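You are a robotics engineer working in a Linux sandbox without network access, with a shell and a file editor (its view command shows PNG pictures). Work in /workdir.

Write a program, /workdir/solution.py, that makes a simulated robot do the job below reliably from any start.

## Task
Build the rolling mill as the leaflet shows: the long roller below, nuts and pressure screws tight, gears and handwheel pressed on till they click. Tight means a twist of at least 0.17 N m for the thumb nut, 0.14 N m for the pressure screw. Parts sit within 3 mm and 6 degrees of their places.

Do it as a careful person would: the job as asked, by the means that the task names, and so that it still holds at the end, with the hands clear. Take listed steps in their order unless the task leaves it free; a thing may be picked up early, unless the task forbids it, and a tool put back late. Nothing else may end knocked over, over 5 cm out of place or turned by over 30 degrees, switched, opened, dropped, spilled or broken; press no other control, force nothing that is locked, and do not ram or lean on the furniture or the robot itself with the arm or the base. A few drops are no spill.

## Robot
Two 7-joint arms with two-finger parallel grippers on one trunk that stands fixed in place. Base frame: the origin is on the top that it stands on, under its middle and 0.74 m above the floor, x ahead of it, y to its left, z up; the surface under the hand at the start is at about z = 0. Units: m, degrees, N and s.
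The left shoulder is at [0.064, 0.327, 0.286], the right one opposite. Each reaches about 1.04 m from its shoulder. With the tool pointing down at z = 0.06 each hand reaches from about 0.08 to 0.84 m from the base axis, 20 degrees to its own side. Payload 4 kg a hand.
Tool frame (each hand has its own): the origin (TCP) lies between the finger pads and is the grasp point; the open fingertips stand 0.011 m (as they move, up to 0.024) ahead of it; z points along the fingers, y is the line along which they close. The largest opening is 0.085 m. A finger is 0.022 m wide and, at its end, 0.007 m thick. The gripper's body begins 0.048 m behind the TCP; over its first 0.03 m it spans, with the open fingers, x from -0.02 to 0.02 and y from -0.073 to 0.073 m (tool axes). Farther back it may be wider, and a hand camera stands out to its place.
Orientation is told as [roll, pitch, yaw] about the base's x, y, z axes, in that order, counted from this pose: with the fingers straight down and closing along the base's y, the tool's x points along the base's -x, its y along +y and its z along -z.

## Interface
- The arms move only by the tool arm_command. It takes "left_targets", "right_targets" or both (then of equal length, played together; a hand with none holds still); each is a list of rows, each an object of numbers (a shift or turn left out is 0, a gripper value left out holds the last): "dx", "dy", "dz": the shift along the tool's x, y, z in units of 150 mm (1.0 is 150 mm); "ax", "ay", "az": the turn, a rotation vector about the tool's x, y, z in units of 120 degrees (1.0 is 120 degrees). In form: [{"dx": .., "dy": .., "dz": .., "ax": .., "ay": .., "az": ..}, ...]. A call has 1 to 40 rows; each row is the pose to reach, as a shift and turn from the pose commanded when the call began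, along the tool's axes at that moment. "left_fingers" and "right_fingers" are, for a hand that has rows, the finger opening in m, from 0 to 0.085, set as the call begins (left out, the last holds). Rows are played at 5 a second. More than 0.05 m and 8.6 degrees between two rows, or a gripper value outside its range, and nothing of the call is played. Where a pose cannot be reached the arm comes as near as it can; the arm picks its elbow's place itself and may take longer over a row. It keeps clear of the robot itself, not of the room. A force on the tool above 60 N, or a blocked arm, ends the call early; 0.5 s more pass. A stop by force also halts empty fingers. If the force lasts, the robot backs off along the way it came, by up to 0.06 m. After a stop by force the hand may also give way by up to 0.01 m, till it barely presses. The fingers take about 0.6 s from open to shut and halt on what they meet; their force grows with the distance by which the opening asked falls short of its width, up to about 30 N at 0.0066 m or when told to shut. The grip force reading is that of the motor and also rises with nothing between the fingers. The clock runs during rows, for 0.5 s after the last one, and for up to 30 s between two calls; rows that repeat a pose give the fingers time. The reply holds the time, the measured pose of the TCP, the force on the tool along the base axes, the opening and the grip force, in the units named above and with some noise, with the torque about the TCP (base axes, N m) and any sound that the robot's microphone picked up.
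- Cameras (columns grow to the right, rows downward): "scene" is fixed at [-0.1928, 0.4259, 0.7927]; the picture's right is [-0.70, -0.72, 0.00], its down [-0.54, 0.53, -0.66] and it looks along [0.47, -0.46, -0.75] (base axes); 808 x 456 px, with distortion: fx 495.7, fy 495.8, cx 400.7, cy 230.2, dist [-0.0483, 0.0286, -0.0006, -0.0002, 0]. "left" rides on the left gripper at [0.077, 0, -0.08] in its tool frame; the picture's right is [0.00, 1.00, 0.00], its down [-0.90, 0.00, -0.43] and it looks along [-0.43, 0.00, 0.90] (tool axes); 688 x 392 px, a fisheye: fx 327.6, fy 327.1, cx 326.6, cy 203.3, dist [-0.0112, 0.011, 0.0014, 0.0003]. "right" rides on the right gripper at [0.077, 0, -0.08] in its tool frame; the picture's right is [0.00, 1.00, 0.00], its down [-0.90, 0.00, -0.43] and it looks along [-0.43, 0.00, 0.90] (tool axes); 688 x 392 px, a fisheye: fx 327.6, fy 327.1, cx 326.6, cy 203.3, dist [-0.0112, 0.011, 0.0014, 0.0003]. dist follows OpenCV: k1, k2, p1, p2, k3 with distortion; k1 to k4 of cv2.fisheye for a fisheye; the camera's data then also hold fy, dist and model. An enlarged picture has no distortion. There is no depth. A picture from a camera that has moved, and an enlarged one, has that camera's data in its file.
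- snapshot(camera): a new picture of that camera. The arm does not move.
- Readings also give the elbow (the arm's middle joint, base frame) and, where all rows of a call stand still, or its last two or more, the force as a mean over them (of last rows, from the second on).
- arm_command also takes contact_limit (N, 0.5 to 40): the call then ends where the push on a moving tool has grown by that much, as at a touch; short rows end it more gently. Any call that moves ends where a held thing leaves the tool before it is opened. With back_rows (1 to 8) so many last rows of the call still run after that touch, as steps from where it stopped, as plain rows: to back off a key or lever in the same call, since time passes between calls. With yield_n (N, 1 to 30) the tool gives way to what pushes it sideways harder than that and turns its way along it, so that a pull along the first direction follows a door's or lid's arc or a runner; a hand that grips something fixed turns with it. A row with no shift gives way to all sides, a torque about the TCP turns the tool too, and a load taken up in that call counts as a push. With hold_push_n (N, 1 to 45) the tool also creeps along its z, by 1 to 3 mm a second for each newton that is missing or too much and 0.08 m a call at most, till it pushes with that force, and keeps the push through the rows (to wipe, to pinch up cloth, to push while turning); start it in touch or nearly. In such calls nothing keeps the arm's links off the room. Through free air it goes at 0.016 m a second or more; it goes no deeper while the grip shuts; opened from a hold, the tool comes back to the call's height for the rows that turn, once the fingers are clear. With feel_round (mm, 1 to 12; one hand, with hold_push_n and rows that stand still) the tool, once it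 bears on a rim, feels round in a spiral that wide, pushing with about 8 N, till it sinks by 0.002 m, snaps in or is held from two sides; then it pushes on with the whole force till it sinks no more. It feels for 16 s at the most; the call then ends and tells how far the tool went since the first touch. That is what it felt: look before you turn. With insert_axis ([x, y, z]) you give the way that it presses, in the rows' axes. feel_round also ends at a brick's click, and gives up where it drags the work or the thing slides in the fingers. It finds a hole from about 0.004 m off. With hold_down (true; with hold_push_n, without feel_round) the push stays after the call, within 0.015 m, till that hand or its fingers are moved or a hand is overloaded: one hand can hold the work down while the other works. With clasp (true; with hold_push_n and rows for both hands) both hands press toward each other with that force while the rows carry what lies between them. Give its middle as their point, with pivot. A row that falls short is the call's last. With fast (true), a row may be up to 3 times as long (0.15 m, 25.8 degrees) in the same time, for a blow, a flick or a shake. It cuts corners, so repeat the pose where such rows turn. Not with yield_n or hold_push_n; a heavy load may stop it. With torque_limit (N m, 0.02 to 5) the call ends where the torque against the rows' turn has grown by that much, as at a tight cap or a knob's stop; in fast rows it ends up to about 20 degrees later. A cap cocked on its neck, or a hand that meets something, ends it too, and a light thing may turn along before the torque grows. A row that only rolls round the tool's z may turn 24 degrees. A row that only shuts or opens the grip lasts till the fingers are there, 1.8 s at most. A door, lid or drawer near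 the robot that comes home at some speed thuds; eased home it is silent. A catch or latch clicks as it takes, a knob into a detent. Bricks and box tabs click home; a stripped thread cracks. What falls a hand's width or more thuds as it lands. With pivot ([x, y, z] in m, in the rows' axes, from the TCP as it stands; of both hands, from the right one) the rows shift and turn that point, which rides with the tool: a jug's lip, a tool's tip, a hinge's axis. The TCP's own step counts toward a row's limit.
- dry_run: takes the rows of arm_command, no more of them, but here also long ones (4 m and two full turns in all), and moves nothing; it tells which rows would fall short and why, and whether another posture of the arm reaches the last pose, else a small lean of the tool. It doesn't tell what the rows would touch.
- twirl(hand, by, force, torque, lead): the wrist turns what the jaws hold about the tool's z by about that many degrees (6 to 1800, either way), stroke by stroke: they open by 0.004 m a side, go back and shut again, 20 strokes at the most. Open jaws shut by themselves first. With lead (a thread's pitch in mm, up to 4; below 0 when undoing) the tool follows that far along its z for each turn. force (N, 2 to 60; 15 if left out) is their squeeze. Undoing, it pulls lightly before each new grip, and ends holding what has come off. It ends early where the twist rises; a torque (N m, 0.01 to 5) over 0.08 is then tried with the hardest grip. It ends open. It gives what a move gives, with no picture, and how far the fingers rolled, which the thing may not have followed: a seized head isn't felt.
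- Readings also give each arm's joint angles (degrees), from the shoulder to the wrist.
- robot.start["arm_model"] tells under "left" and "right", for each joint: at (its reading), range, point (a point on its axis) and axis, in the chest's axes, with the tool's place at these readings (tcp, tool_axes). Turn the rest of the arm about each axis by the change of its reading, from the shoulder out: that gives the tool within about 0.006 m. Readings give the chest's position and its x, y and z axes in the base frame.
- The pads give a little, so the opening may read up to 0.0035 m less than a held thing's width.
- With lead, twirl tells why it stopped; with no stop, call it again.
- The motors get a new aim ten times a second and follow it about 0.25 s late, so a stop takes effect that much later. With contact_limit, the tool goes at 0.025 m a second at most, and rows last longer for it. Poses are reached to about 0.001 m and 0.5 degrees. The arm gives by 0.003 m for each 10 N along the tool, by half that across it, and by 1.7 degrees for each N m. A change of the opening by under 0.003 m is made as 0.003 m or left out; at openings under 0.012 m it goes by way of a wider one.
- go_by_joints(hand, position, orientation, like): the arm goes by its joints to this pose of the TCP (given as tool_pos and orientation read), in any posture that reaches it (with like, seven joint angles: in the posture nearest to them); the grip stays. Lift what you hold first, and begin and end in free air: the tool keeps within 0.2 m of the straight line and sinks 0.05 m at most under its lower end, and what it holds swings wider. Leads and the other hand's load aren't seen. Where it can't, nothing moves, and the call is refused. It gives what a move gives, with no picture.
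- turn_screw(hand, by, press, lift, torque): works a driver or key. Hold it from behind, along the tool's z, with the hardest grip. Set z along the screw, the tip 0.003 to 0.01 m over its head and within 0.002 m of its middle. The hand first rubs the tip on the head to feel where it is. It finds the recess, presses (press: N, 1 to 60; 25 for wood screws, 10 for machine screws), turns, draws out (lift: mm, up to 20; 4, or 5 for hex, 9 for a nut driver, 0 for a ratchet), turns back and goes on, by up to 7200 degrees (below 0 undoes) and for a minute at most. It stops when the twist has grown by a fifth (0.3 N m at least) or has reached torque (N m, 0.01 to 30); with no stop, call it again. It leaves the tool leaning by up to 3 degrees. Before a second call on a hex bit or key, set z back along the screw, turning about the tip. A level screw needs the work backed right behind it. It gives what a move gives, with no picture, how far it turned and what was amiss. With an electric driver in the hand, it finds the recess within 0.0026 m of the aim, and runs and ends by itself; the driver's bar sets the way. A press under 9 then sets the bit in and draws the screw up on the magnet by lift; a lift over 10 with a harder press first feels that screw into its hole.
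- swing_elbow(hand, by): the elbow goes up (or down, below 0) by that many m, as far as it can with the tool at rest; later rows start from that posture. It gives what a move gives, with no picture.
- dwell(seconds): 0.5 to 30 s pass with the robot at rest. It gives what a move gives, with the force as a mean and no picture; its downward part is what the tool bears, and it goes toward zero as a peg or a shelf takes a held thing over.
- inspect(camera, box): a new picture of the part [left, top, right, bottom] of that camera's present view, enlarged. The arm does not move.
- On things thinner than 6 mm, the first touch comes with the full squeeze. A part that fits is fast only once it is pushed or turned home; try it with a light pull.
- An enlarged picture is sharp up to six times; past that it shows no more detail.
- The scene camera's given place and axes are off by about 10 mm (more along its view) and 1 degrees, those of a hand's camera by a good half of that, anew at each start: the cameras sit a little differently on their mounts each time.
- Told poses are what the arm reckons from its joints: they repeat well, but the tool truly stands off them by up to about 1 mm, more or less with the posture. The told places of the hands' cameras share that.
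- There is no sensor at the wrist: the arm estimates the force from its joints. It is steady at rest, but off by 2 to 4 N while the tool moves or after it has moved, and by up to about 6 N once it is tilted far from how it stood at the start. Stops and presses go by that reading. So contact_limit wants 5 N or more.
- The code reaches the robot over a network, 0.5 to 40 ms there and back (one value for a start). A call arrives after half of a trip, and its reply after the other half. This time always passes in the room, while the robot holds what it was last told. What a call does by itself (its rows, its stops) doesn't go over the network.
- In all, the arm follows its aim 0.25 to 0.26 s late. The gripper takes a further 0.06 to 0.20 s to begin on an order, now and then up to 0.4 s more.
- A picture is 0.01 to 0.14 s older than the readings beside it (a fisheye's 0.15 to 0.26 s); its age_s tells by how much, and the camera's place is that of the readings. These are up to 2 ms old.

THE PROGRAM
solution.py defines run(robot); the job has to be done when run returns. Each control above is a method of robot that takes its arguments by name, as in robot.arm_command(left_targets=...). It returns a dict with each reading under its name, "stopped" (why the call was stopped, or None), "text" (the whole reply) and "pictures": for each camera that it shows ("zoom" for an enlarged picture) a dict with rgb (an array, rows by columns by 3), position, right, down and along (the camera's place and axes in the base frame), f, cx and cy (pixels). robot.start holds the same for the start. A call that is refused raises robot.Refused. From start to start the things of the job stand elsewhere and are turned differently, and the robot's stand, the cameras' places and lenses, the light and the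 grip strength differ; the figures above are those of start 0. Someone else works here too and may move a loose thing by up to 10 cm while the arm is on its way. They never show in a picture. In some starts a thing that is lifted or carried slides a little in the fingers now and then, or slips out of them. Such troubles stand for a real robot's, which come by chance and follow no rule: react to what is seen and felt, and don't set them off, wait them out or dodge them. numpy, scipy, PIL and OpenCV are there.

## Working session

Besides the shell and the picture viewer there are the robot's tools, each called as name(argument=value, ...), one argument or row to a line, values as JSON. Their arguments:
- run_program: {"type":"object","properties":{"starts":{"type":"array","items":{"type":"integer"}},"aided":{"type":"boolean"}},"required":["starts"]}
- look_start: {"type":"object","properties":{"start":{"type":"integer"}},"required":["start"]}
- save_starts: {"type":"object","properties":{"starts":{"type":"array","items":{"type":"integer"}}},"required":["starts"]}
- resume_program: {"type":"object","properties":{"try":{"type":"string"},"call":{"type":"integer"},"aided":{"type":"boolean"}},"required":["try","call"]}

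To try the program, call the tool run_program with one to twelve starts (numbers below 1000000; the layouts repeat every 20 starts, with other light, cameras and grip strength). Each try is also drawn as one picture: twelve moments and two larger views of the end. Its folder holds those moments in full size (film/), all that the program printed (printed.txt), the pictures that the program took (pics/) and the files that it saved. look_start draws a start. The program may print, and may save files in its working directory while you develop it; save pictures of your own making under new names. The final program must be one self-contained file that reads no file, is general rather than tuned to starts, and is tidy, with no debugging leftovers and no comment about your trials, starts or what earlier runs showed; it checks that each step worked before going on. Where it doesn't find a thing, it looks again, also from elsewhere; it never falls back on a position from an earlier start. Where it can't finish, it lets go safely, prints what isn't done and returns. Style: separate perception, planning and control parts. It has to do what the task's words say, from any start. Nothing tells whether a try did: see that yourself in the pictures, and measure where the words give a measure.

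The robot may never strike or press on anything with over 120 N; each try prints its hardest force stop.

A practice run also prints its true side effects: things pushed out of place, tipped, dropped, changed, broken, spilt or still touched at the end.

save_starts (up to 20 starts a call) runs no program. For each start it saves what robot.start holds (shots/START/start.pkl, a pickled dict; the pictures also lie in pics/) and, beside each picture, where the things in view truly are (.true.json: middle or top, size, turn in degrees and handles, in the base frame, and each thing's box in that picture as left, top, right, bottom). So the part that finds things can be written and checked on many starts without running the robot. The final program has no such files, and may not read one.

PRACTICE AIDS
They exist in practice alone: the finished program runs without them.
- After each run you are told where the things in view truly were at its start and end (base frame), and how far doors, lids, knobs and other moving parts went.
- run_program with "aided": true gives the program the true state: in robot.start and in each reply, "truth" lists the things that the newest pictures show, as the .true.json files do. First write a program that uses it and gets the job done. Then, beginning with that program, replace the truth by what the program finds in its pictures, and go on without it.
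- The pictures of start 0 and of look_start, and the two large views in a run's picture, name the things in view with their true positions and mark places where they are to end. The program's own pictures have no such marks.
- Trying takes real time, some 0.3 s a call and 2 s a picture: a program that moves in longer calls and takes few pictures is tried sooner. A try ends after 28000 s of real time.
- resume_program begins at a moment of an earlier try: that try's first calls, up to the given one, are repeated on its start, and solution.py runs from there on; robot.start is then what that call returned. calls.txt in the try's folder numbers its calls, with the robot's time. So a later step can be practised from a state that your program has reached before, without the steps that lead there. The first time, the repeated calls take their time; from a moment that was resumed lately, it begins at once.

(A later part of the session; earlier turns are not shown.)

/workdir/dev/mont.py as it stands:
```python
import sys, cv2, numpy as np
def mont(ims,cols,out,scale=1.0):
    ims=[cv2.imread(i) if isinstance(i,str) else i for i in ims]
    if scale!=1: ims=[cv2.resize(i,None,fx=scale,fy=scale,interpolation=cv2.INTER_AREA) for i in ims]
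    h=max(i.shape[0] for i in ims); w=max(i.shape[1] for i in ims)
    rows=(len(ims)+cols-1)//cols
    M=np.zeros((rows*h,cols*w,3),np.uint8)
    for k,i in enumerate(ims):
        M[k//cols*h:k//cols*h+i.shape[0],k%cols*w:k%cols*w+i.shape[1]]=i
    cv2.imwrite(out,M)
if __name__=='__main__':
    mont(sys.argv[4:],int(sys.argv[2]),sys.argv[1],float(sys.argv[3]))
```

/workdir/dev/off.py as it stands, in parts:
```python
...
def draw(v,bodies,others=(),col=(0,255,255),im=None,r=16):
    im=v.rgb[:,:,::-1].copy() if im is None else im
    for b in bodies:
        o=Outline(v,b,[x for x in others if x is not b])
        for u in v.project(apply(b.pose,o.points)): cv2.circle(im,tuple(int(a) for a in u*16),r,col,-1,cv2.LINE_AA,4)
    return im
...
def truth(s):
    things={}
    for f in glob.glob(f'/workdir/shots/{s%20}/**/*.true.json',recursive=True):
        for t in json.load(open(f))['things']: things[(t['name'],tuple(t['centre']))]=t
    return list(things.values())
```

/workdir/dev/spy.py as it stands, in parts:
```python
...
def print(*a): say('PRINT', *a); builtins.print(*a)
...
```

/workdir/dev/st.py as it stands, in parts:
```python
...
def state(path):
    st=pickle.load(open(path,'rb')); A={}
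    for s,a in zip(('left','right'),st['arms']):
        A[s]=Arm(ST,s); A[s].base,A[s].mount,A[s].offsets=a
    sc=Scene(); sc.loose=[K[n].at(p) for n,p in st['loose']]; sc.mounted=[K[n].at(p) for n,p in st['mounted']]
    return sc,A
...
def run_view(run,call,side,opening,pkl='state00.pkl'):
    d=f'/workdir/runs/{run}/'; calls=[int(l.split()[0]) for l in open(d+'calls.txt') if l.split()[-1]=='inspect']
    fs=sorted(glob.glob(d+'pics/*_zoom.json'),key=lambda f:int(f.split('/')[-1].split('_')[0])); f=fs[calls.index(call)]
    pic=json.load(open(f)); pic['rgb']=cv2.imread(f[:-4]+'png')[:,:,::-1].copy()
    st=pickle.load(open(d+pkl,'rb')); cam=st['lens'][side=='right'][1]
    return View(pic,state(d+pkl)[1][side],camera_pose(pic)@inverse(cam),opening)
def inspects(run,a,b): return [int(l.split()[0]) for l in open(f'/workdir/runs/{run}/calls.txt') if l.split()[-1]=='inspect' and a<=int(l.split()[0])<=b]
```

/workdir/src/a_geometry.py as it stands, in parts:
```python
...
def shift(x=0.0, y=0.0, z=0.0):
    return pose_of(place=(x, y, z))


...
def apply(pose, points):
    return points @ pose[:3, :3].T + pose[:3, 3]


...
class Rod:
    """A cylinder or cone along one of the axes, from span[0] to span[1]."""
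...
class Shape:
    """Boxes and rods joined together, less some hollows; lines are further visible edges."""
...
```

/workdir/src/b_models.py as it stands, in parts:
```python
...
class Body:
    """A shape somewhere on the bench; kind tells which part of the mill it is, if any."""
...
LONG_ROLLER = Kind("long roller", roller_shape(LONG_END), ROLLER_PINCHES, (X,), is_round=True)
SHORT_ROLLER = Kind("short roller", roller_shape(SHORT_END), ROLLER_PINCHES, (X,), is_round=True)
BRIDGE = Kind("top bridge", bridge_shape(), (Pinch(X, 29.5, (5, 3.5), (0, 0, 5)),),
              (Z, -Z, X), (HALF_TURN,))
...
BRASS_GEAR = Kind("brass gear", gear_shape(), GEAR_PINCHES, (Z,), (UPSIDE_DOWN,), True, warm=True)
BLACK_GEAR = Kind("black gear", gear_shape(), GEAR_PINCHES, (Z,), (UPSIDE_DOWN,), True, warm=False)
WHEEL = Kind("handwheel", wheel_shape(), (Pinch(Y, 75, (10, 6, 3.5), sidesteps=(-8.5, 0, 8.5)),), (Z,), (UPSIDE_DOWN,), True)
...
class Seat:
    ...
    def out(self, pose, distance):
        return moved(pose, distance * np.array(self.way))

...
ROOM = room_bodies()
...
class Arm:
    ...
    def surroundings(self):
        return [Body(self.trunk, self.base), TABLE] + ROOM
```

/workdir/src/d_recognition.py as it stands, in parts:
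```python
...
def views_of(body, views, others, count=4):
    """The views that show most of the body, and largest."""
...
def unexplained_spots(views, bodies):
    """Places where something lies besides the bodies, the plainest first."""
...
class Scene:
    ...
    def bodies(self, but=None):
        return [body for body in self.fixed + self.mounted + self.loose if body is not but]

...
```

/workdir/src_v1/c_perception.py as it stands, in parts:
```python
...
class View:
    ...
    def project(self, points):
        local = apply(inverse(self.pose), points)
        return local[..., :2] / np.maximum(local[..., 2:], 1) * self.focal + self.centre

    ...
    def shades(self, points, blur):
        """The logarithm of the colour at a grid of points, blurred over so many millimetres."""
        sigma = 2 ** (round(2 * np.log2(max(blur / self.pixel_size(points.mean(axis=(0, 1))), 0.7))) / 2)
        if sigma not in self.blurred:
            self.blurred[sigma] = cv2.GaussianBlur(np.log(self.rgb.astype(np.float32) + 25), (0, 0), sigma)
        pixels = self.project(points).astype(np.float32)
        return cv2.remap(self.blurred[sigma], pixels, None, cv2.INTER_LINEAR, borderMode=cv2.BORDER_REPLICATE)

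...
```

```bash
cd /workdir; grep -n 'found' runs/024_start11/log.txt | cut -c1-900; sed -n 197,216p runs/024_start11/log.txt | cut -c1-200; cat src/c_perception.py
```

```text
46:found 64s 16 views; of {'short bearing block': 4, 'tall bearing block': 2, 'thumb nut': 2, 'pressure screw': 2} [('tall be', [-95.0, 172.0, 27.0], 0, 0.82), ('tall be', [104.0, 266.0, 27.0], 0, 0.88), ('short b', [-161.0, 132.0, 7.0], 1, 0.82), ('short b', [-96.0, 270.0, 19.0], 179, 0.82), ('short b', [-25.0, 229.0, 19.0], 1, 0.83), ('pressur', [-191.0, -144.0, 10.0], 75, 0.7), ('thumb n', [-173.0, -235.0, 0.0], 0, 0.82), ('pressur', [-69.0, -99.0, 23.0], 75, 0.62), ('thumb n', [-157.0, 222.0, 0.0], 3, 0.8), ('short b', [-25.0, -211.0, 29.0], 84, 0.57)]
204:found 18s 3 views; of {'short bearing block': 1, 'short roller': 1} [('short b', [17.0, -67.0, 33.0], 66, 0.64)]
209:found 4s 3 views; of {'short roller': 1} [('short r', [75.0, -199.0, 27.0], 91, 0.55)]
285:found 15s 16 views; of {'pressure screw': 1} [('pressur', [-75.0, -99.0, 23.0], 75, 0.64)]
340:PRINT Trouble: no short bearing block is found that a hand could bring.
  #275 560s R go_by_joints<look_at<look_along  at [  32.56 -227.34  255.05] F[ 0.  0. -0.] o38.1  
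  #278 563s R go_by_joints<look_at<look_along  at [ 116.01 -329.41  218.57] F[1. 0. 1.] o38.1  
  #281 567s R go_by_joints<look_at<look_along  at [ 147.42 -170.95  247.41] F[-1. -2.  1.] o38.1  
followed top bridge 3 ('0.78', array([ 0.06, -0.12,  0.25]), array([-0.  ,  0.  ,  0.15]))
followed brass gear 2 ('0.80', array([-0.26, -1.13, -0.27]), array([-0.77,  0.01,  0.8 ]))
followed black gear 3 ('0.74', array([ 0.66, -0.77, -0.82]), array([-2.15, -0.01, -0.76]))
followed short bearing block 3 None
found 18s 3 views; of {'short bearing block': 1, 'short roller': 1} [('short b', [17.0, -67.0, 33.0], 66, 0.64)]
  #284 600s R go_by_joints<look_at<look_along  at [  73.82 -200.59  175.34] F[ 2. -0. -0.] o38.1  
  #287 604s R go_by_joints<look_at<look_along  at [ 102.15 -150.13  164.55] F[-0. -2.  0.] o38.1  
  #290 609s R go_by_joints<look_at<look_along  at [  21.33 -107.65  132.31] F[ 1. -1. -1.] o38.1  
followed top bridge 3 ('0.78', array([ 0.27, -0.25,  0.09]), array([-0.  ,  0.  , -0.02]))
found 4s 3 views; of {'short roller': 1} [('short r', [75.0, -199.0, 27.0], 91, 0.55)]
PLAN short roller 1s -> short roller c1.6 w30 lean 0/0 drop 0.5 from [  75. -199.   27.] grip [ 0.    0.   15.55]
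  #293 617s R go_by_joints<look_at<look_along  at [  46.24 -136.47  112.42] F[-1. -1.  0.] o38.1  
  #296 619s R set_opening<open_for<look_closely {'right_fingers': 0.0375} at [  46.14 -136.27  112.42] F[-1. -0.  0.] o38.1  
  #297 621s R go_by_joints<travel<look_closely  at [  75.76 -198.95   98.15] F[0. 1. 0.] o38.1  
followed short roller 2 ('0.57', array([-0. , -0.2, -0.4]), array([ 0. , -0. , -0.1]))
  #300 625s R ease<pick_up<run {'contact_limit': 6.0} at [  74.78 -199.27   63.81] F[ 1. -1.  2.] o38.1  
  #301 627s R ease<pick_up<run {'contact_limit': 6.0} at [  74.8  -198.8    42.48] F[ 1. -1.  2.] o38.1  


# ======================================================================================
# Perception: fitting known shapes to the edges in a picture
# ======================================================================================

EDGE_BINS = 8


def camera_pose(picture):
    axes = np.transpose([picture[name] for name in ("right", "down", "along")])
    return pose_of(Rotation.from_matrix(axes).as_matrix(), 1000 * np.asarray(picture["position"]))


class View:
    """An enlarged picture from a hand's camera."""

    def __init__(self, picture, arm, told_tool, opening):
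        self.picture, self.told_tool, self.opening = picture, told_tool, opening
        self.rgb, self.focal, self.centre = picture["rgb"], picture["f"], np.array([picture["cx"], picture["cy"]])
        told_axes = arm.told_axes(told_tool)
        self.pose, self.tool = told_axes @ camera_pose(picture) @ arm.mount, told_axes @ told_tool
        self.eye, self.blurred = self.pose[:3, 3], {}

    def anew(self, arm):
        """The same picture, placed by the arm's present calibration."""
        return View(self.picture, arm, self.told_tool, self.opening)

    def project(self, points):
        local = apply(inverse(self.pose), points)
        return local[..., :2] / np.maximum(local[..., 2:], 1) * self.focal + self.centre

    def shows(self, points, others=()):
        """Which points lie in the picture with neither the gripper nor the others before them."""
        pixels = self.project(points)
        seen = np.all((pixels > 4) & (pixels < np.array(self.rgb.shape[1::-1]) - 5), axis=1)
        for body in [Body(part, self.tool) for part in gripper_parts(round(self.opening))[:2]] + list(others):
            seen[seen] = ~body.hides(points[seen], self.eye)
        return seen

    def middle_at(self, height):
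        """The point at that height which the picture has in its middle."""
        sight = self.pose[:3, :3] @ np.r_[(np.array(self.rgb.shape[1::-1]) / 2 - self.centre) / self.focal, 1]
        return self.eye + sight * (height - self.eye[2]) / sight[2]

    def pixel_size(self, point):
        return np.linalg.norm(point - self.eye) / self.focal

    def shades(self, points, blur):
        """The logarithm of the colour at a grid of points, blurred over so many millimetres."""
        sigma = 2 ** (round(2 * np.log2(max(blur / self.pixel_size(points.mean(axis=(0, 1))), 0.7))) / 2)
        if sigma not in self.blurred:
            self.blurred[sigma] = cv2.GaussianBlur(np.log(self.rgb.astype(np.float32) + 25), (0, 0), sigma)
        pixels = self.project(points).astype(np.float32)
        return cv2.remap(self.blurred[sigma], pixels, None, cv2.INTER_LINEAR, borderMode=cv2.BORDER_REPLICATE)

    def facing(self, point):
        """The plane through the point that stands square to the line of sight."""
        return pose_of((turn_onto(self.pose[:3, 2], point - self.eye) @ self.pose)[:3, :3], point)


class Outline:
    """The edges of a body that a view should show, as samples in the body's own axes."""

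    def __init__(self, view, body, others):
        points, directions = body.shape.edges_seen_from(apply(inverse(body.pose), view.eye))
        seen = view.shows(apply(body.pose, points), others)
        self.view, self.points, self.directions = view, points[seen], directions[seen]
        self.share = seen.mean() if len(seen) else 0.0

    def placed(self, pose):
        return apply(pose, self.points), self.directions @ pose[:3, :3].T

    def match(self, pose, reach):
        """For each sample: its place, a direction across it, how far off that way the picture
        has an edge, and how clear that edge is."""
        points, directions = self.placed(pose)
        across = unit(np.cross(points - self.view.eye, directions))
        step = max(0.15, reach / 7, 1.2 * self.view.pixel_size(pose[:3, 3]))
        count = int(np.ceil(reach / step))
        offsets = step * np.arange(-count - 2, count + 3)
        grid = points[:, None] + offsets[:, None] * across[:, None]
        profile = sum(self.view.shades(grid + along * directions[:, None], 0.8 * step)
                      for along in (-0.6, -0.3, 0, 0.3, 0.6)) / 5
        slope = np.linalg.norm(profile[:, 2:] - profile[:, :-2], axis=2)
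        before, here, after = slope[:, :-2], slope[:, 1:-1], slope[:, 2:]
        peaks = np.minimum(here, 0.4) * (here >= before) * (here > after) * np.exp(-(offsets[2:-2] / reach) ** 2)
        best = np.arange(len(points)), peaks.argmax(axis=1)
        bend = np.minimum(before[best] - 2 * here[best] + after[best], -1e-6)
        found = offsets[2:-2][best[1]] + step * np.clip((before[best] - after[best]) / (2 * bend), -0.5, 0.5)
        return points, across, found, np.clip((here[best] - 0.04) / 0.12, 0, 1) * (peaks[best] > 0)


def outlines(views, body, others):
    return [outline for outline in (Outline(view, body, others) for view in views) if len(outline.points) > 5]


def leverage(points, across, frame):
    """How far each point moves across its edge for a small shift and turn of the frame."""
    moments = np.radians(np.cross(points - frame[:3, 3], across))
    return np.hstack([across @ frame[:3, :3], moments @ frame[:3, :3]])


def robust_step(levers, found, clarity, so_far, slack, reach):
    """The step that best explains the offsets found, given how far each unknown may stray."""
    step, prior = np.zeros(len(slack)), 1 / np.asarray(slack, float) ** 2
    for width in (1.0, 0.6, 0.4, 0.3, 0.3):
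        weights = 4 * clarity / (1 + ((found - levers @ step) / (width * reach)) ** 2) ** 2
        step = np.linalg.solve((levers.T * weights) @ levers + np.diag(prior),
                               (levers.T * weights) @ found - prior * so_far)
    return step


def fit_body(body, views, others, slack, reaches, axes=np.eye(3)):
    """The body, moved so that its edges fall on those in the views. The slack tells how far it
    may be off along and about the given axes; the reaches narrow the search step by step."""
    frame, total, fitted, seen = pose_of(axes, body.place), np.zeros(6), body, None
    for reach in reaches:
        if seen is None or max(gap_between(seen, fitted.pose)) > 3:
            seen, edges = fitted.pose, outlines(views, fitted, others)
        if not edges:
            break
        matches = [edge.match(fitted.pose, reach) for edge in edges]
        points, across, found, clarity = map(np.concatenate, zip(*matches))
        total += robust_step(leverage(points, across, pose_of(axes, fitted.place)), found, clarity, total, slack, reach)
        fitted = body.at(frame @ twist(total) @ inverse(frame) @ body.pose)
    return fitted


def agreement(body, views, others):
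    """The share of the body's edges in sight that the views bear out, from 0 to 1."""
    scores = []
    for edge in outlines(views, body, others):
        tolerance = max(0.4, 1.2 * edge.view.pixel_size(body.place))
        _, _, found, clarity = edge.match(body.pose, 2.5 * tolerance)
        scores.append(clarity * np.exp(-(found / tolerance) ** 2 / 2))
    return np.concatenate(scores).mean() if scores else 0.0


def plane_grid(plane, cell, half):
    ticks = cell * np.arange(-half, half + 1)
    return apply(plane, np.stack([*np.meshgrid(ticks, ticks), np.zeros((len(ticks), len(ticks)))], axis=-1))


class EdgeMap:
    """How clearly a view shows edges of each direction, on a grid in some plane."""

    def __init__(self, view, plane, cell, half):
        self.view, self.plane, self.cell, self.half = view, plane, cell, half
        shades = view.shades(plane_grid(plane, cell, half), cell / 2)
        right, down = cv2.Sobel(shades, -1, 1, 0) / 4, cv2.Sobel(shades, -1, 0, 1) / 4
        layers = []
        for angle in np.arange(EDGE_BINS) * np.pi / EDGE_BINS:
            sine, cosine = np.float32(np.sin(angle)), np.float32(np.cos(angle))
            across = np.linalg.norm(down * cosine - right * sine, axis=2)
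            along = np.linalg.norm(right * cosine + down * sine, axis=2)
            beside = [cv2.warpAffine(across, np.array([[1, 0, -side * sine], [0, 1, side * cosine]]), across.shape)
                      for side in BOTH]
            crests = np.clip((across - 1.2 * along - 0.02) / 0.1, 0, 1) * (across >= np.maximum(*beside))
            near, crowded = (cv2.GaussianBlur(crests, (0, 0), sigma) for sigma in (1, 3))
            layers.append(np.minimum(2.5 * near, 1) / (1 + 4 * np.maximum(crowded - 0.13, 0)))
        self.layers = (255 * np.array(layers)).astype(np.uint8)

    def patterns(self, points, directions):
        """Edge samples as the eye casts them on the grid: (direction's bin, row, column)."""
        back = inverse(self.plane)
        eye = apply(back, self.view.eye)
        here, there = (eye[:2] + (p[..., :2] - eye[:2]) * eye[2] / (eye[2] - p[..., 2:])
                       for p in (apply(back, points), apply(back, points + 0.1 * directions)))
        bins = np.round(np.arctan2(*np.moveaxis(there - here, -1, 0)[::-1]) / np.pi * EDGE_BINS) % EDGE_BINS
        return np.concatenate([bins[..., None], np.round(here[..., ::-1] / self.cell)], axis=-1).astype(int)

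    def scores(self, points, directions, span):
        """How well each row of samples matches, for all shifts by up to span cells."""
        patterns = self.patterns(points, directions)
        margin = max(0, np.abs(patterns[..., 1:]).max() + span - self.half)
        layers = np.pad(self.layers, ((0, 0), (margin, margin), (margin, margin)))
        windows = np.lib.stride_tricks.sliding_window_view(layers, (2 * span + 1,) * 2, axis=(1, 2))
        bins, rows, columns = (patterns + np.array([0, 1, 1]) * (self.half + margin - span)).T
        sums = np.zeros((len(patterns), 2 * span + 1, 2 * span + 1), np.int32)
        for sample in zip(bins, rows, columns):
            sums += windows[sample]
        return sums.astype(np.float32) / (255 * len(bins))

    def best(self, scores):
        """For each table of scores the highest, and the shift at which it has that."""
        span, flat = scores.shape[1] // 2, scores.reshape(len(scores), -1)
        rows, columns = np.divmod(flat.argmax(axis=1), 2 * span + 1)
        return flat.max(axis=1), self.cell * np.c_[columns - span, rows - span] @ self.plane[:3, :2].T


def rough_shift(view, body, others, reach, cell=1.0):
    """The shift square to the line of sight that lays the body best on the view's edges."""
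    edges = Outline(view, body, others)
    if len(edges.points) < 10:
        return np.zeros(3)
    points, directions = edges.placed(body.pose)
    middle = points.mean(axis=0)
    half = int((np.linalg.norm(points - middle, axis=1).max() + reach) / cell) + 2
    edge_map = EdgeMap(view, view.facing(middle), cell, half)
    return edge_map.best(edge_map.scores(points[None], directions[None], int(reach / cell)))[1][0]


def find_bench(view):
    """The bench's pose in the view's present axes, from the outlines of board and frame, and
    how well they match."""
    middle = view.middle_at(BOARD_TOP)
    edge_map = EdgeMap(view, shift(*middle), 4.0, 170)
    samples = np.concatenate([BOARD.shape.creases, FRAME.shape.creases])
    samples = samples[np.abs(samples[:, 0, 2] - BOARD_TOP - 1.5) < 1.6]
    poses = [shift(*middle[:2]) @ turn(Z, yaw) for yaw in np.arange(-30, 31, 1.5)]
    points = np.array([apply(pose, samples[:, 0]) for pose in poses])
    directions = np.array([samples[:, 1] @ pose[:3, :3].T for pose in poses])
    scores, shifts = edge_map.best(edge_map.scores(points, directions, 55))
    best = scores.argmax()
    return moved(poses[best], shifts[best]), scores[best]


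def calibrate(arm, views):
    """Fits the arm's base, mount and offsets to views of the mill's frame from all sides;
    gives the number of views that bear the result out."""
    base, middle = arm.base, POST_TOP / 2 * Z
    slack = np.array([20, 20, 1, 0.1, 0.1, 2, 6, 6, 10, 0.8, 0.8, 0.8] + [0.15] * 5)
    cameras = [camera_pose(view.picture) for view in views]

    def adopt(values):
        arm.base, arm.mount, arm.offsets = twist(values) @ base, twist(values[6:]), np.r_[0, values[12:], 0]

    def misses(values, sightings):
        adopt(values)
        errors = [values / slack]
        for view, camera, frame_in_camera, trust in sightings:
            frame = arm.told_axes(view.told_tool) @ camera @ arm.mount @ frame_in_camera
            errors += [trust * (apply(frame, middle) - middle) @ view.pose[:3, :3] / (0.2, 0.2, 0.5),
                       trust * rotation_vector(frame[:3, :3]) / (0.4, 0.4, 0.08)]
        return np.concatenate(errors)

    values = np.zeros(len(slack))
    for reach in (28, 6):
        sightings = []
        for view, camera in zip((view.anew(arm) for view in views), cameras):
            frame = FRAME.at(shift(*rough_shift(view, FRAME, [], reach)))
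            frame = fit_body(frame, [view], [], (6, 6, 10, 0.7, 0.7, 1.5), (4, 3, 2, 1.5, 1, 0.7))
            sightings.append((view, camera, inverse(view.pose) @ frame.pose, agreement(frame, [view], []) > 0.5))
        values = least_squares(misses, values, args=(sightings,), loss="soft_l1", x_scale=slack, max_nfev=12).x
        adopt(values)
    return sum(agreement(FRAME, [view.anew(arm)], []) > 0.45 for view in views)
```

```bash
cd /workdir/dev; cat off.py | head -60; ls; ls ../shots | head -30; sed -n 1,45p ../runs/024_start11/log.txt | cut -c1-120 | tail -24
```

```text
import sys,glob,pickle,time,json
sys.path.insert(0,'/workdir/dev')
exec(''.join(open(f).read() for f in sorted(glob.glob('/workdir/src/*.py'))))
from mont import mont
np.set_printoptions(precision=2,suppress=True,linewidth=170)
def mkview(d,cal):
    t=d['told']; pic=dict(rgb=cv2.imdecode(d['rgb'],1),f=d['f'],cx=d['c'][0],cy=d['c'][1],right=t[:3,0],down=t[:3,1],along=t[:3,2],position=t[:3,3]/1000)
    return View(pic,cal,d['tool'],d['opening'])
ST=pickle.load(open('/workdir/shots/0/start.pkl','rb'))
def load(run):
    D,C=pickle.load(open(glob.glob(f'/workdir/runs/{run}/D.pkl')[0],'rb')); A={}; out=[]
    for k,v in C.items():
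        A[k]=Arm(ST,k); A[k].base,A[k].mount=v[:2]
        if len(v)>2: A[k].offsets=v[2]
    for name,side,d in D:
        v=mkview(d,A[side]); v.name,v.side=name,side; out.append(v)
    return out,A
def draw(v,bodies,others=(),col=(0,255,255),im=None,r=16):
    im=v.rgb[:,:,::-1].copy() if im is None else im
    for b in bodies:
        o=Outline(v,b,[x for x in others if x is not b])
        for u in v.project(apply(b.pose,o.points)): cv2.circle(im,tuple(int(a) for a in u*16),r,col,-1,cv2.LINE_AA,4)
    return im
def show(p): return f"{p[:3,3]} {rotation_vector(p[:3,:3])}"
def truth(s):
    things={}
    for f in glob.glob(f'/workdir/shots/{s%20}/**/*.true.json',recursive=True):
        for t in json.load(open(f))['things']: things[(t['name'],tuple(t['centre']))]=t
    return list(things.values())
build.py
cal1.py
e1.py
e2.py
e3.py
e4.py
ed.py
g1.pkl
g2.pkl
kin0.py
lg.sh
lib0.py
m1.pkl
m1.py
m10.py
m2.pkl
m2.py
m3.pkl
m3.py
m4.py
m5.py
m6.py
m7.py
m8.py
m9.py
meas.py
mkgt.py
mont.py
off.py
spy.py
st.py
t1.py
t10.py
t11.py
t12.py
t13.py
t2.py
t3.py
t4.py
t5.py
t6.py
t7.py
t8.py
t9.py
u1.py
u2.py
u3.py
x1.py
x2.py
x3.py
x4.py
0
1
10
11
12
13
14
15
16
17
18
19
2
3
4
5
6
7
8
9
  #54 103s L go_by_joints<travel<park  at [328.06 328.63 603.01] F[ 0. -3. -4.] o85.2  
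  #55 111s R go_by_joints<look_at<calibrate  at [ 42.84  -0.15 212.3 ] F[ 1. -2.  2.] o85.2  
  #58 115s R go_by_joints<look_at<calibrate  at [-70.46  -0.15 253.9 ] F[ 1. -2. -0.] o85.2  
  #61 119s R go_by_joints<look_at<calibrate  at [  0.24  36.05 205.1 ] F[-2.  1.  1.] o85.2  
  #64 123s R go_by_joints<look_at<calibrate  at [ -0.26 -56.95 288.4 ] F[ 1.  2. -0.] o85.2  
  #67 131s R go_by_joints<look_at<calibrate  at [-56.76  -0.15 208.2 ] F[ 1. -1.  2.] o85.2  
  #70 134s R go_by_joints<look_at<calibrate  at [ 35.14  -0.05 263.3 ] F[-1. -0.  0.] o85.2  
  #73 139s R go_by_joints<look_at<calibrate  at [ -0.26 -35.95 205.  ] F[ 1. -0.  2.] o85.2  
  #76 143s R go_by_joints<look_at<calibrate  at [ -0.36  56.65 288.2 ] F[ 0. -1.  0.] o85.2  
calibrated 8 8 [324.67   1.95   0.54][0.  0.  0.1]
  #79 150s R go_by_joints<look_at<look_along  at [  43.38 -147.73  250.16] F[-0. -0.  2.] o85.2  
  #82 153s R go_by_joints<look_at<look_along  at [  43.22 -357.14  250.04] F[2. 1. 0.] o85.2  
  #85 155s R go_by_joints<look_at<look_along  at [-116.22 -375.78  241.83] F[ 1. -1.  2.] o85.2  
  #88 160s R go_by_joints<look_at<look_along  at [-137.3  -146.38  250.09] F[ 2. -1.  2.] o85.2  
  #91 167s R go_by_joints<look_at<look_along  at [-193.41  -63.47  249.98] F[ 1. -1. -0.] o85.2  
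  #94 176s R go_by_joints<look_at<look_along  at [-115.71 -253.57  242.45] F[-0.  1.  0.] o85.2  
  #97 179s R go_by_joints<look_at<look_along  at [  43.1  -272.86  249.58] F[-2.  0.  1.] o85.2  
  #100 182s R go_by_joints<look_at<look_along  at [ 42.89 -62.86 249.55] F[ 0. -3.  0.] o85.2  
followed long roller 4 ('0.52', array([-0.84, -0.01, -0.55]), array([ 0.  , -0.  , -0.04]))
followed short roller 4 ('0.61', array([-0.52,  0.49, -0.  ]), array([ 0.  , -0.  , -0.02]))
followed top bridge 4 ('0.79', array([-0.62,  0.41, -0.09]), array([ 0.  ,  0.  , -0.14]))
followed brass gear 4 ('0.69', array([-1.25,  1.12, -0.24]), array([-0.18, -0.  , -0.38]))
followed black gear 4 ('0.67', array([-1.46,  1.08, -1.02]), array([1.19, 0.  , 0.61]))
followed handwheel 4 ('0.58', array([-0.72,  0.25,  0.69]), array([ 0.07, -0.  , -0.37]))
```

```bash
cd /workdir/dev; cat > w1.py <<'E'
from st import *
run='024_start11'
for t in truth(11):
    if 'short bear' in t['name']: print(t['name'],t['centre'],{k:v for k,v in t.items() if k not in('name','centre','box')})
L=inspects(run,25,54); R=inspects(run,78,102); print(L,R)
views=[run_view(run,c,'left',85) for c in L[-8:]]+[run_view(run,c,'right',85) for c in R[-8:]]
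sc,A=state(f'../runs/{run}/state00.pkl')
big=[b for b in sc.loose if b.kind in (LONG_ROLLER,SHORT_ROLLER,BRIDGE,BRASS_GEAR,BLACK_GEAR,WHEEL)]
known=sc.fixed+big
sp=unexplained_spots(views,known+A['right'].surroundings()[:1]+ROOM); print(sp[:30].round())
tgt=np.array([-33,272,19.])
vs=views_of(Body(Shape([Rod((0, 10), 20)]), shift(*tgt)), views, known); ims=[]
for v in vs:
    im=draw(v,sc.loose,sc.bodies())
    for s in sp[:30]: cv2.circle(im,tuple(v.project(s).astype(int).tolist()),4,(0,0,255),-1)
    u=v.project(tgt).astype(int); ims.append(cv2.getRectSubPix(im,(420,420),(float(u[0]),float(u[1]))))
cv2.imwrite('/tmp/a.png',np.hstack(ims))
E
OMP_NUM_THREADS=1 python w1.py
```

```text
short bearing block [0.164, 0.134, 0.007] {'size': [0.023, 0.034, 0.014], 'yaw': -121.0, 'tilt': 0, 'foot_top_z': [0.0, 0.014]}
short bearing block [0.23, 0.272, 0.019] {'size': [0.023, 0.034, 0.014], 'yaw': -90.0, 'tilt': 180, 'foot_top_z': [0.012, 0.026]}
short bearing block [0.301, 0.231, 0.019] {'size': [0.023, 0.034, 0.014], 'yaw': -71.0, 'tilt': 0, 'foot_top_z': [0.012, 0.026]}
short bearing block [0.292, 0.272, 0.019] {'size': [0.023, 0.034, 0.014], 'yaw': -90.0, 'tilt': 180, 'foot_top_z': [0.012, 0.026]}
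[26, 29, 32, 35, 38, 41, 44, 47, 50, 53] [78, 81, 84, 87, 90, 93, 96, 99, 102]
[[ -24.  231.   24.]
 [-159.  132.   12.]
 [ -69.  -96.   24.]
 [-192. -156.   12.]
 [ -96.  168.   24.]
 [  96.  270.   24.]
 [ -87.  264.   24.]
 [-153.  222.   12.]
 [-174. -234.   12.]
 [ -21. -231.   24.]
 [  15. -171.   24.]
 [ -12. -150.   24.]
 [-114. -294.   24.]
 [ -21. -174.   24.]
 [  15. -228.   24.]
 [-345.  336.   12.]
 [-339.  303.   12.]
 [ -48. -294.   24.]
 [ -96. -231.   24.]
 [  66. -231.   24.]
 [-264.    6.   12.]
 [-324.  387.   12.]
 [  66.  216.   24.]]
```

View /tmp/a.png

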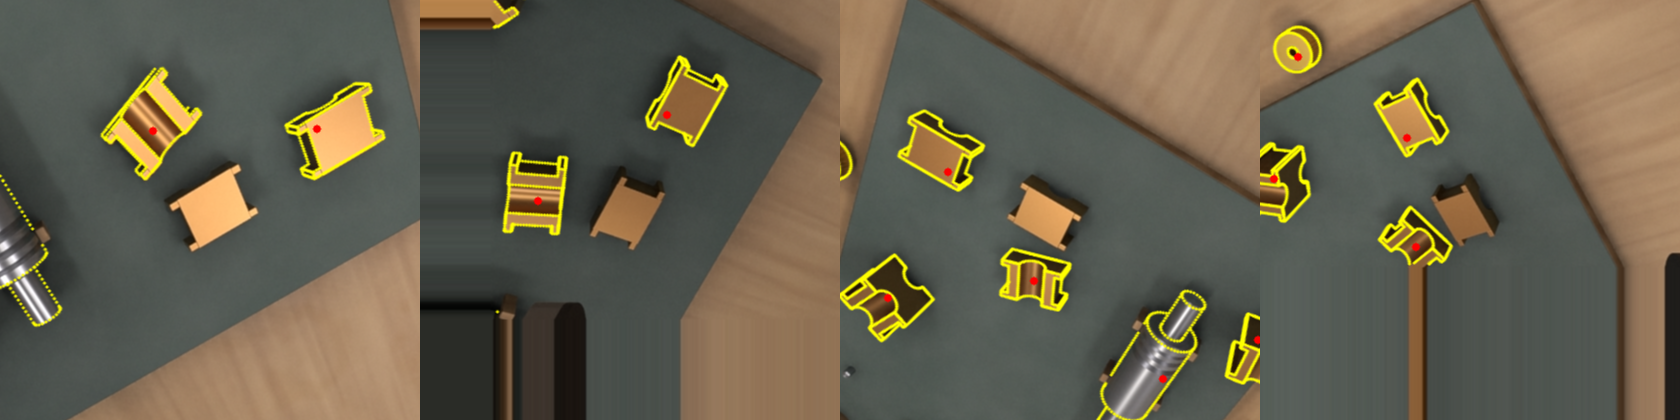

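```bash
cd /workdir/dev; cat > w2.py <<'E'
from st import *
import os,collections
def sweep_views(run):
    lines=open(f'../runs/{run}/log.txt').read().split('\n'); out=[]
    for l in lines:
        if l.startswith('CHECKPOINT'): break
        if 'look_at<look_along' in l:
            w=l.split(); n=int(w[0][1:]); 
            if inspects(run,n+2,n+2): out.append(run_view(run,n+2,'left' if w[2]=='L' else 'right',85))
    return out
if __name__=='__main__':
  W=collections.defaultdict(list)
  for d in sorted(glob.glob('../runs/0[12]*/state00.pkl')):
    run=d.split('/')[2]
    if run<'017': continue
    try: views=sweep_views(run)
    except Exception as e: print(run,e); continue
    sc,A=state(d)
    for b in sc.loose:
        vs=views_of(b,views,sc.bodies(but=b))
        if not vs: continue
        skin = apply(b.pose, b.shape.skin(3)); c=np.concatenate([v.shades(skin[None],1.0)[0] for v in vs])
        W[b.kind.name].append(round(float(np.median(c[:,0]-c[:,2])),2))
  for k,v in W.items(): print(k,sorted(v))
E
OMP_NUM_THREADS=1 python w2.py
```

```text
long roller [-0.06, -0.04, 0.02, 0.02, 0.1, 0.11]
short roller [-0.03, 0.01, 0.02, 0.02, 0.02, 0.03]
top bridge [-0.15, -0.09, -0.08, -0.07, -0.06, -0.05]
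brass gear [0.72, 0.79, 0.79, 0.8, 0.8, 0.83]
black gear [-0.03, 0.01, 0.03, 0.03, 0.03, 0.04]
handwheel [0.73, 0.76, 0.77, 0.77, 0.78, 0.82]
tall bearing block [0.44, 0.52, 0.53, 0.55, 0.56, 0.56, 0.57, 0.61, 0.63, 0.65, 0.74, 0.85]
short bearing block [-0.02, 0.48, 0.49, 0.5, 0.5, 0.51, 0.52, 0.53, 0.54, 0.56, 0.59, 0.59, 0.6, 0.61, 0.62, 0.64, 0.67, 0.68, 0.68, 0.68, 0.68, 0.7, 0.72, 0.72]
pressure screw [-0.02, -0.01, 0.07, 0.09, 0.09, 0.11, 0.12, 0.14, 0.14, 0.17, 0.19, 0.2]
thumb nut [0.4, 0.47, 0.68, 0.69, 0.71, 0.74, 0.76, 0.78, 0.78, 0.78, 0.79, 0.86]
```

```bash
cd /workdir/dev; cat ed.py; python - <<'E'
import cv2,glob,numpy as np
from mont import mont
ims=[]
for s in range(20):
    f=sorted(glob.glob(f'/workdir/shots/{s}/pics/*right.png'))[0]; im=cv2.imread(f); ims.append(cv2.resize(im,(344,196)))
cv2.imwrite('/tmp/a.png',np.vstack([np.hstack(ims[i:i+5]) for i in range(0,20,5)]))
E
```

```text
def sub(p,a,b):
    p='/workdir/'+p; s=open(p).read(); assert s.count(a)==1,(p,a,s.count(a)); open(p,'w').write(s.replace(a,b))
def between(p,a,b,new):
    p='/workdir/'+p; s=open(p).read(); i=s.index(a); j=s.index(b,i) if b else len(s); open(p,'w').write(s[:i]+new+s[j:])
```

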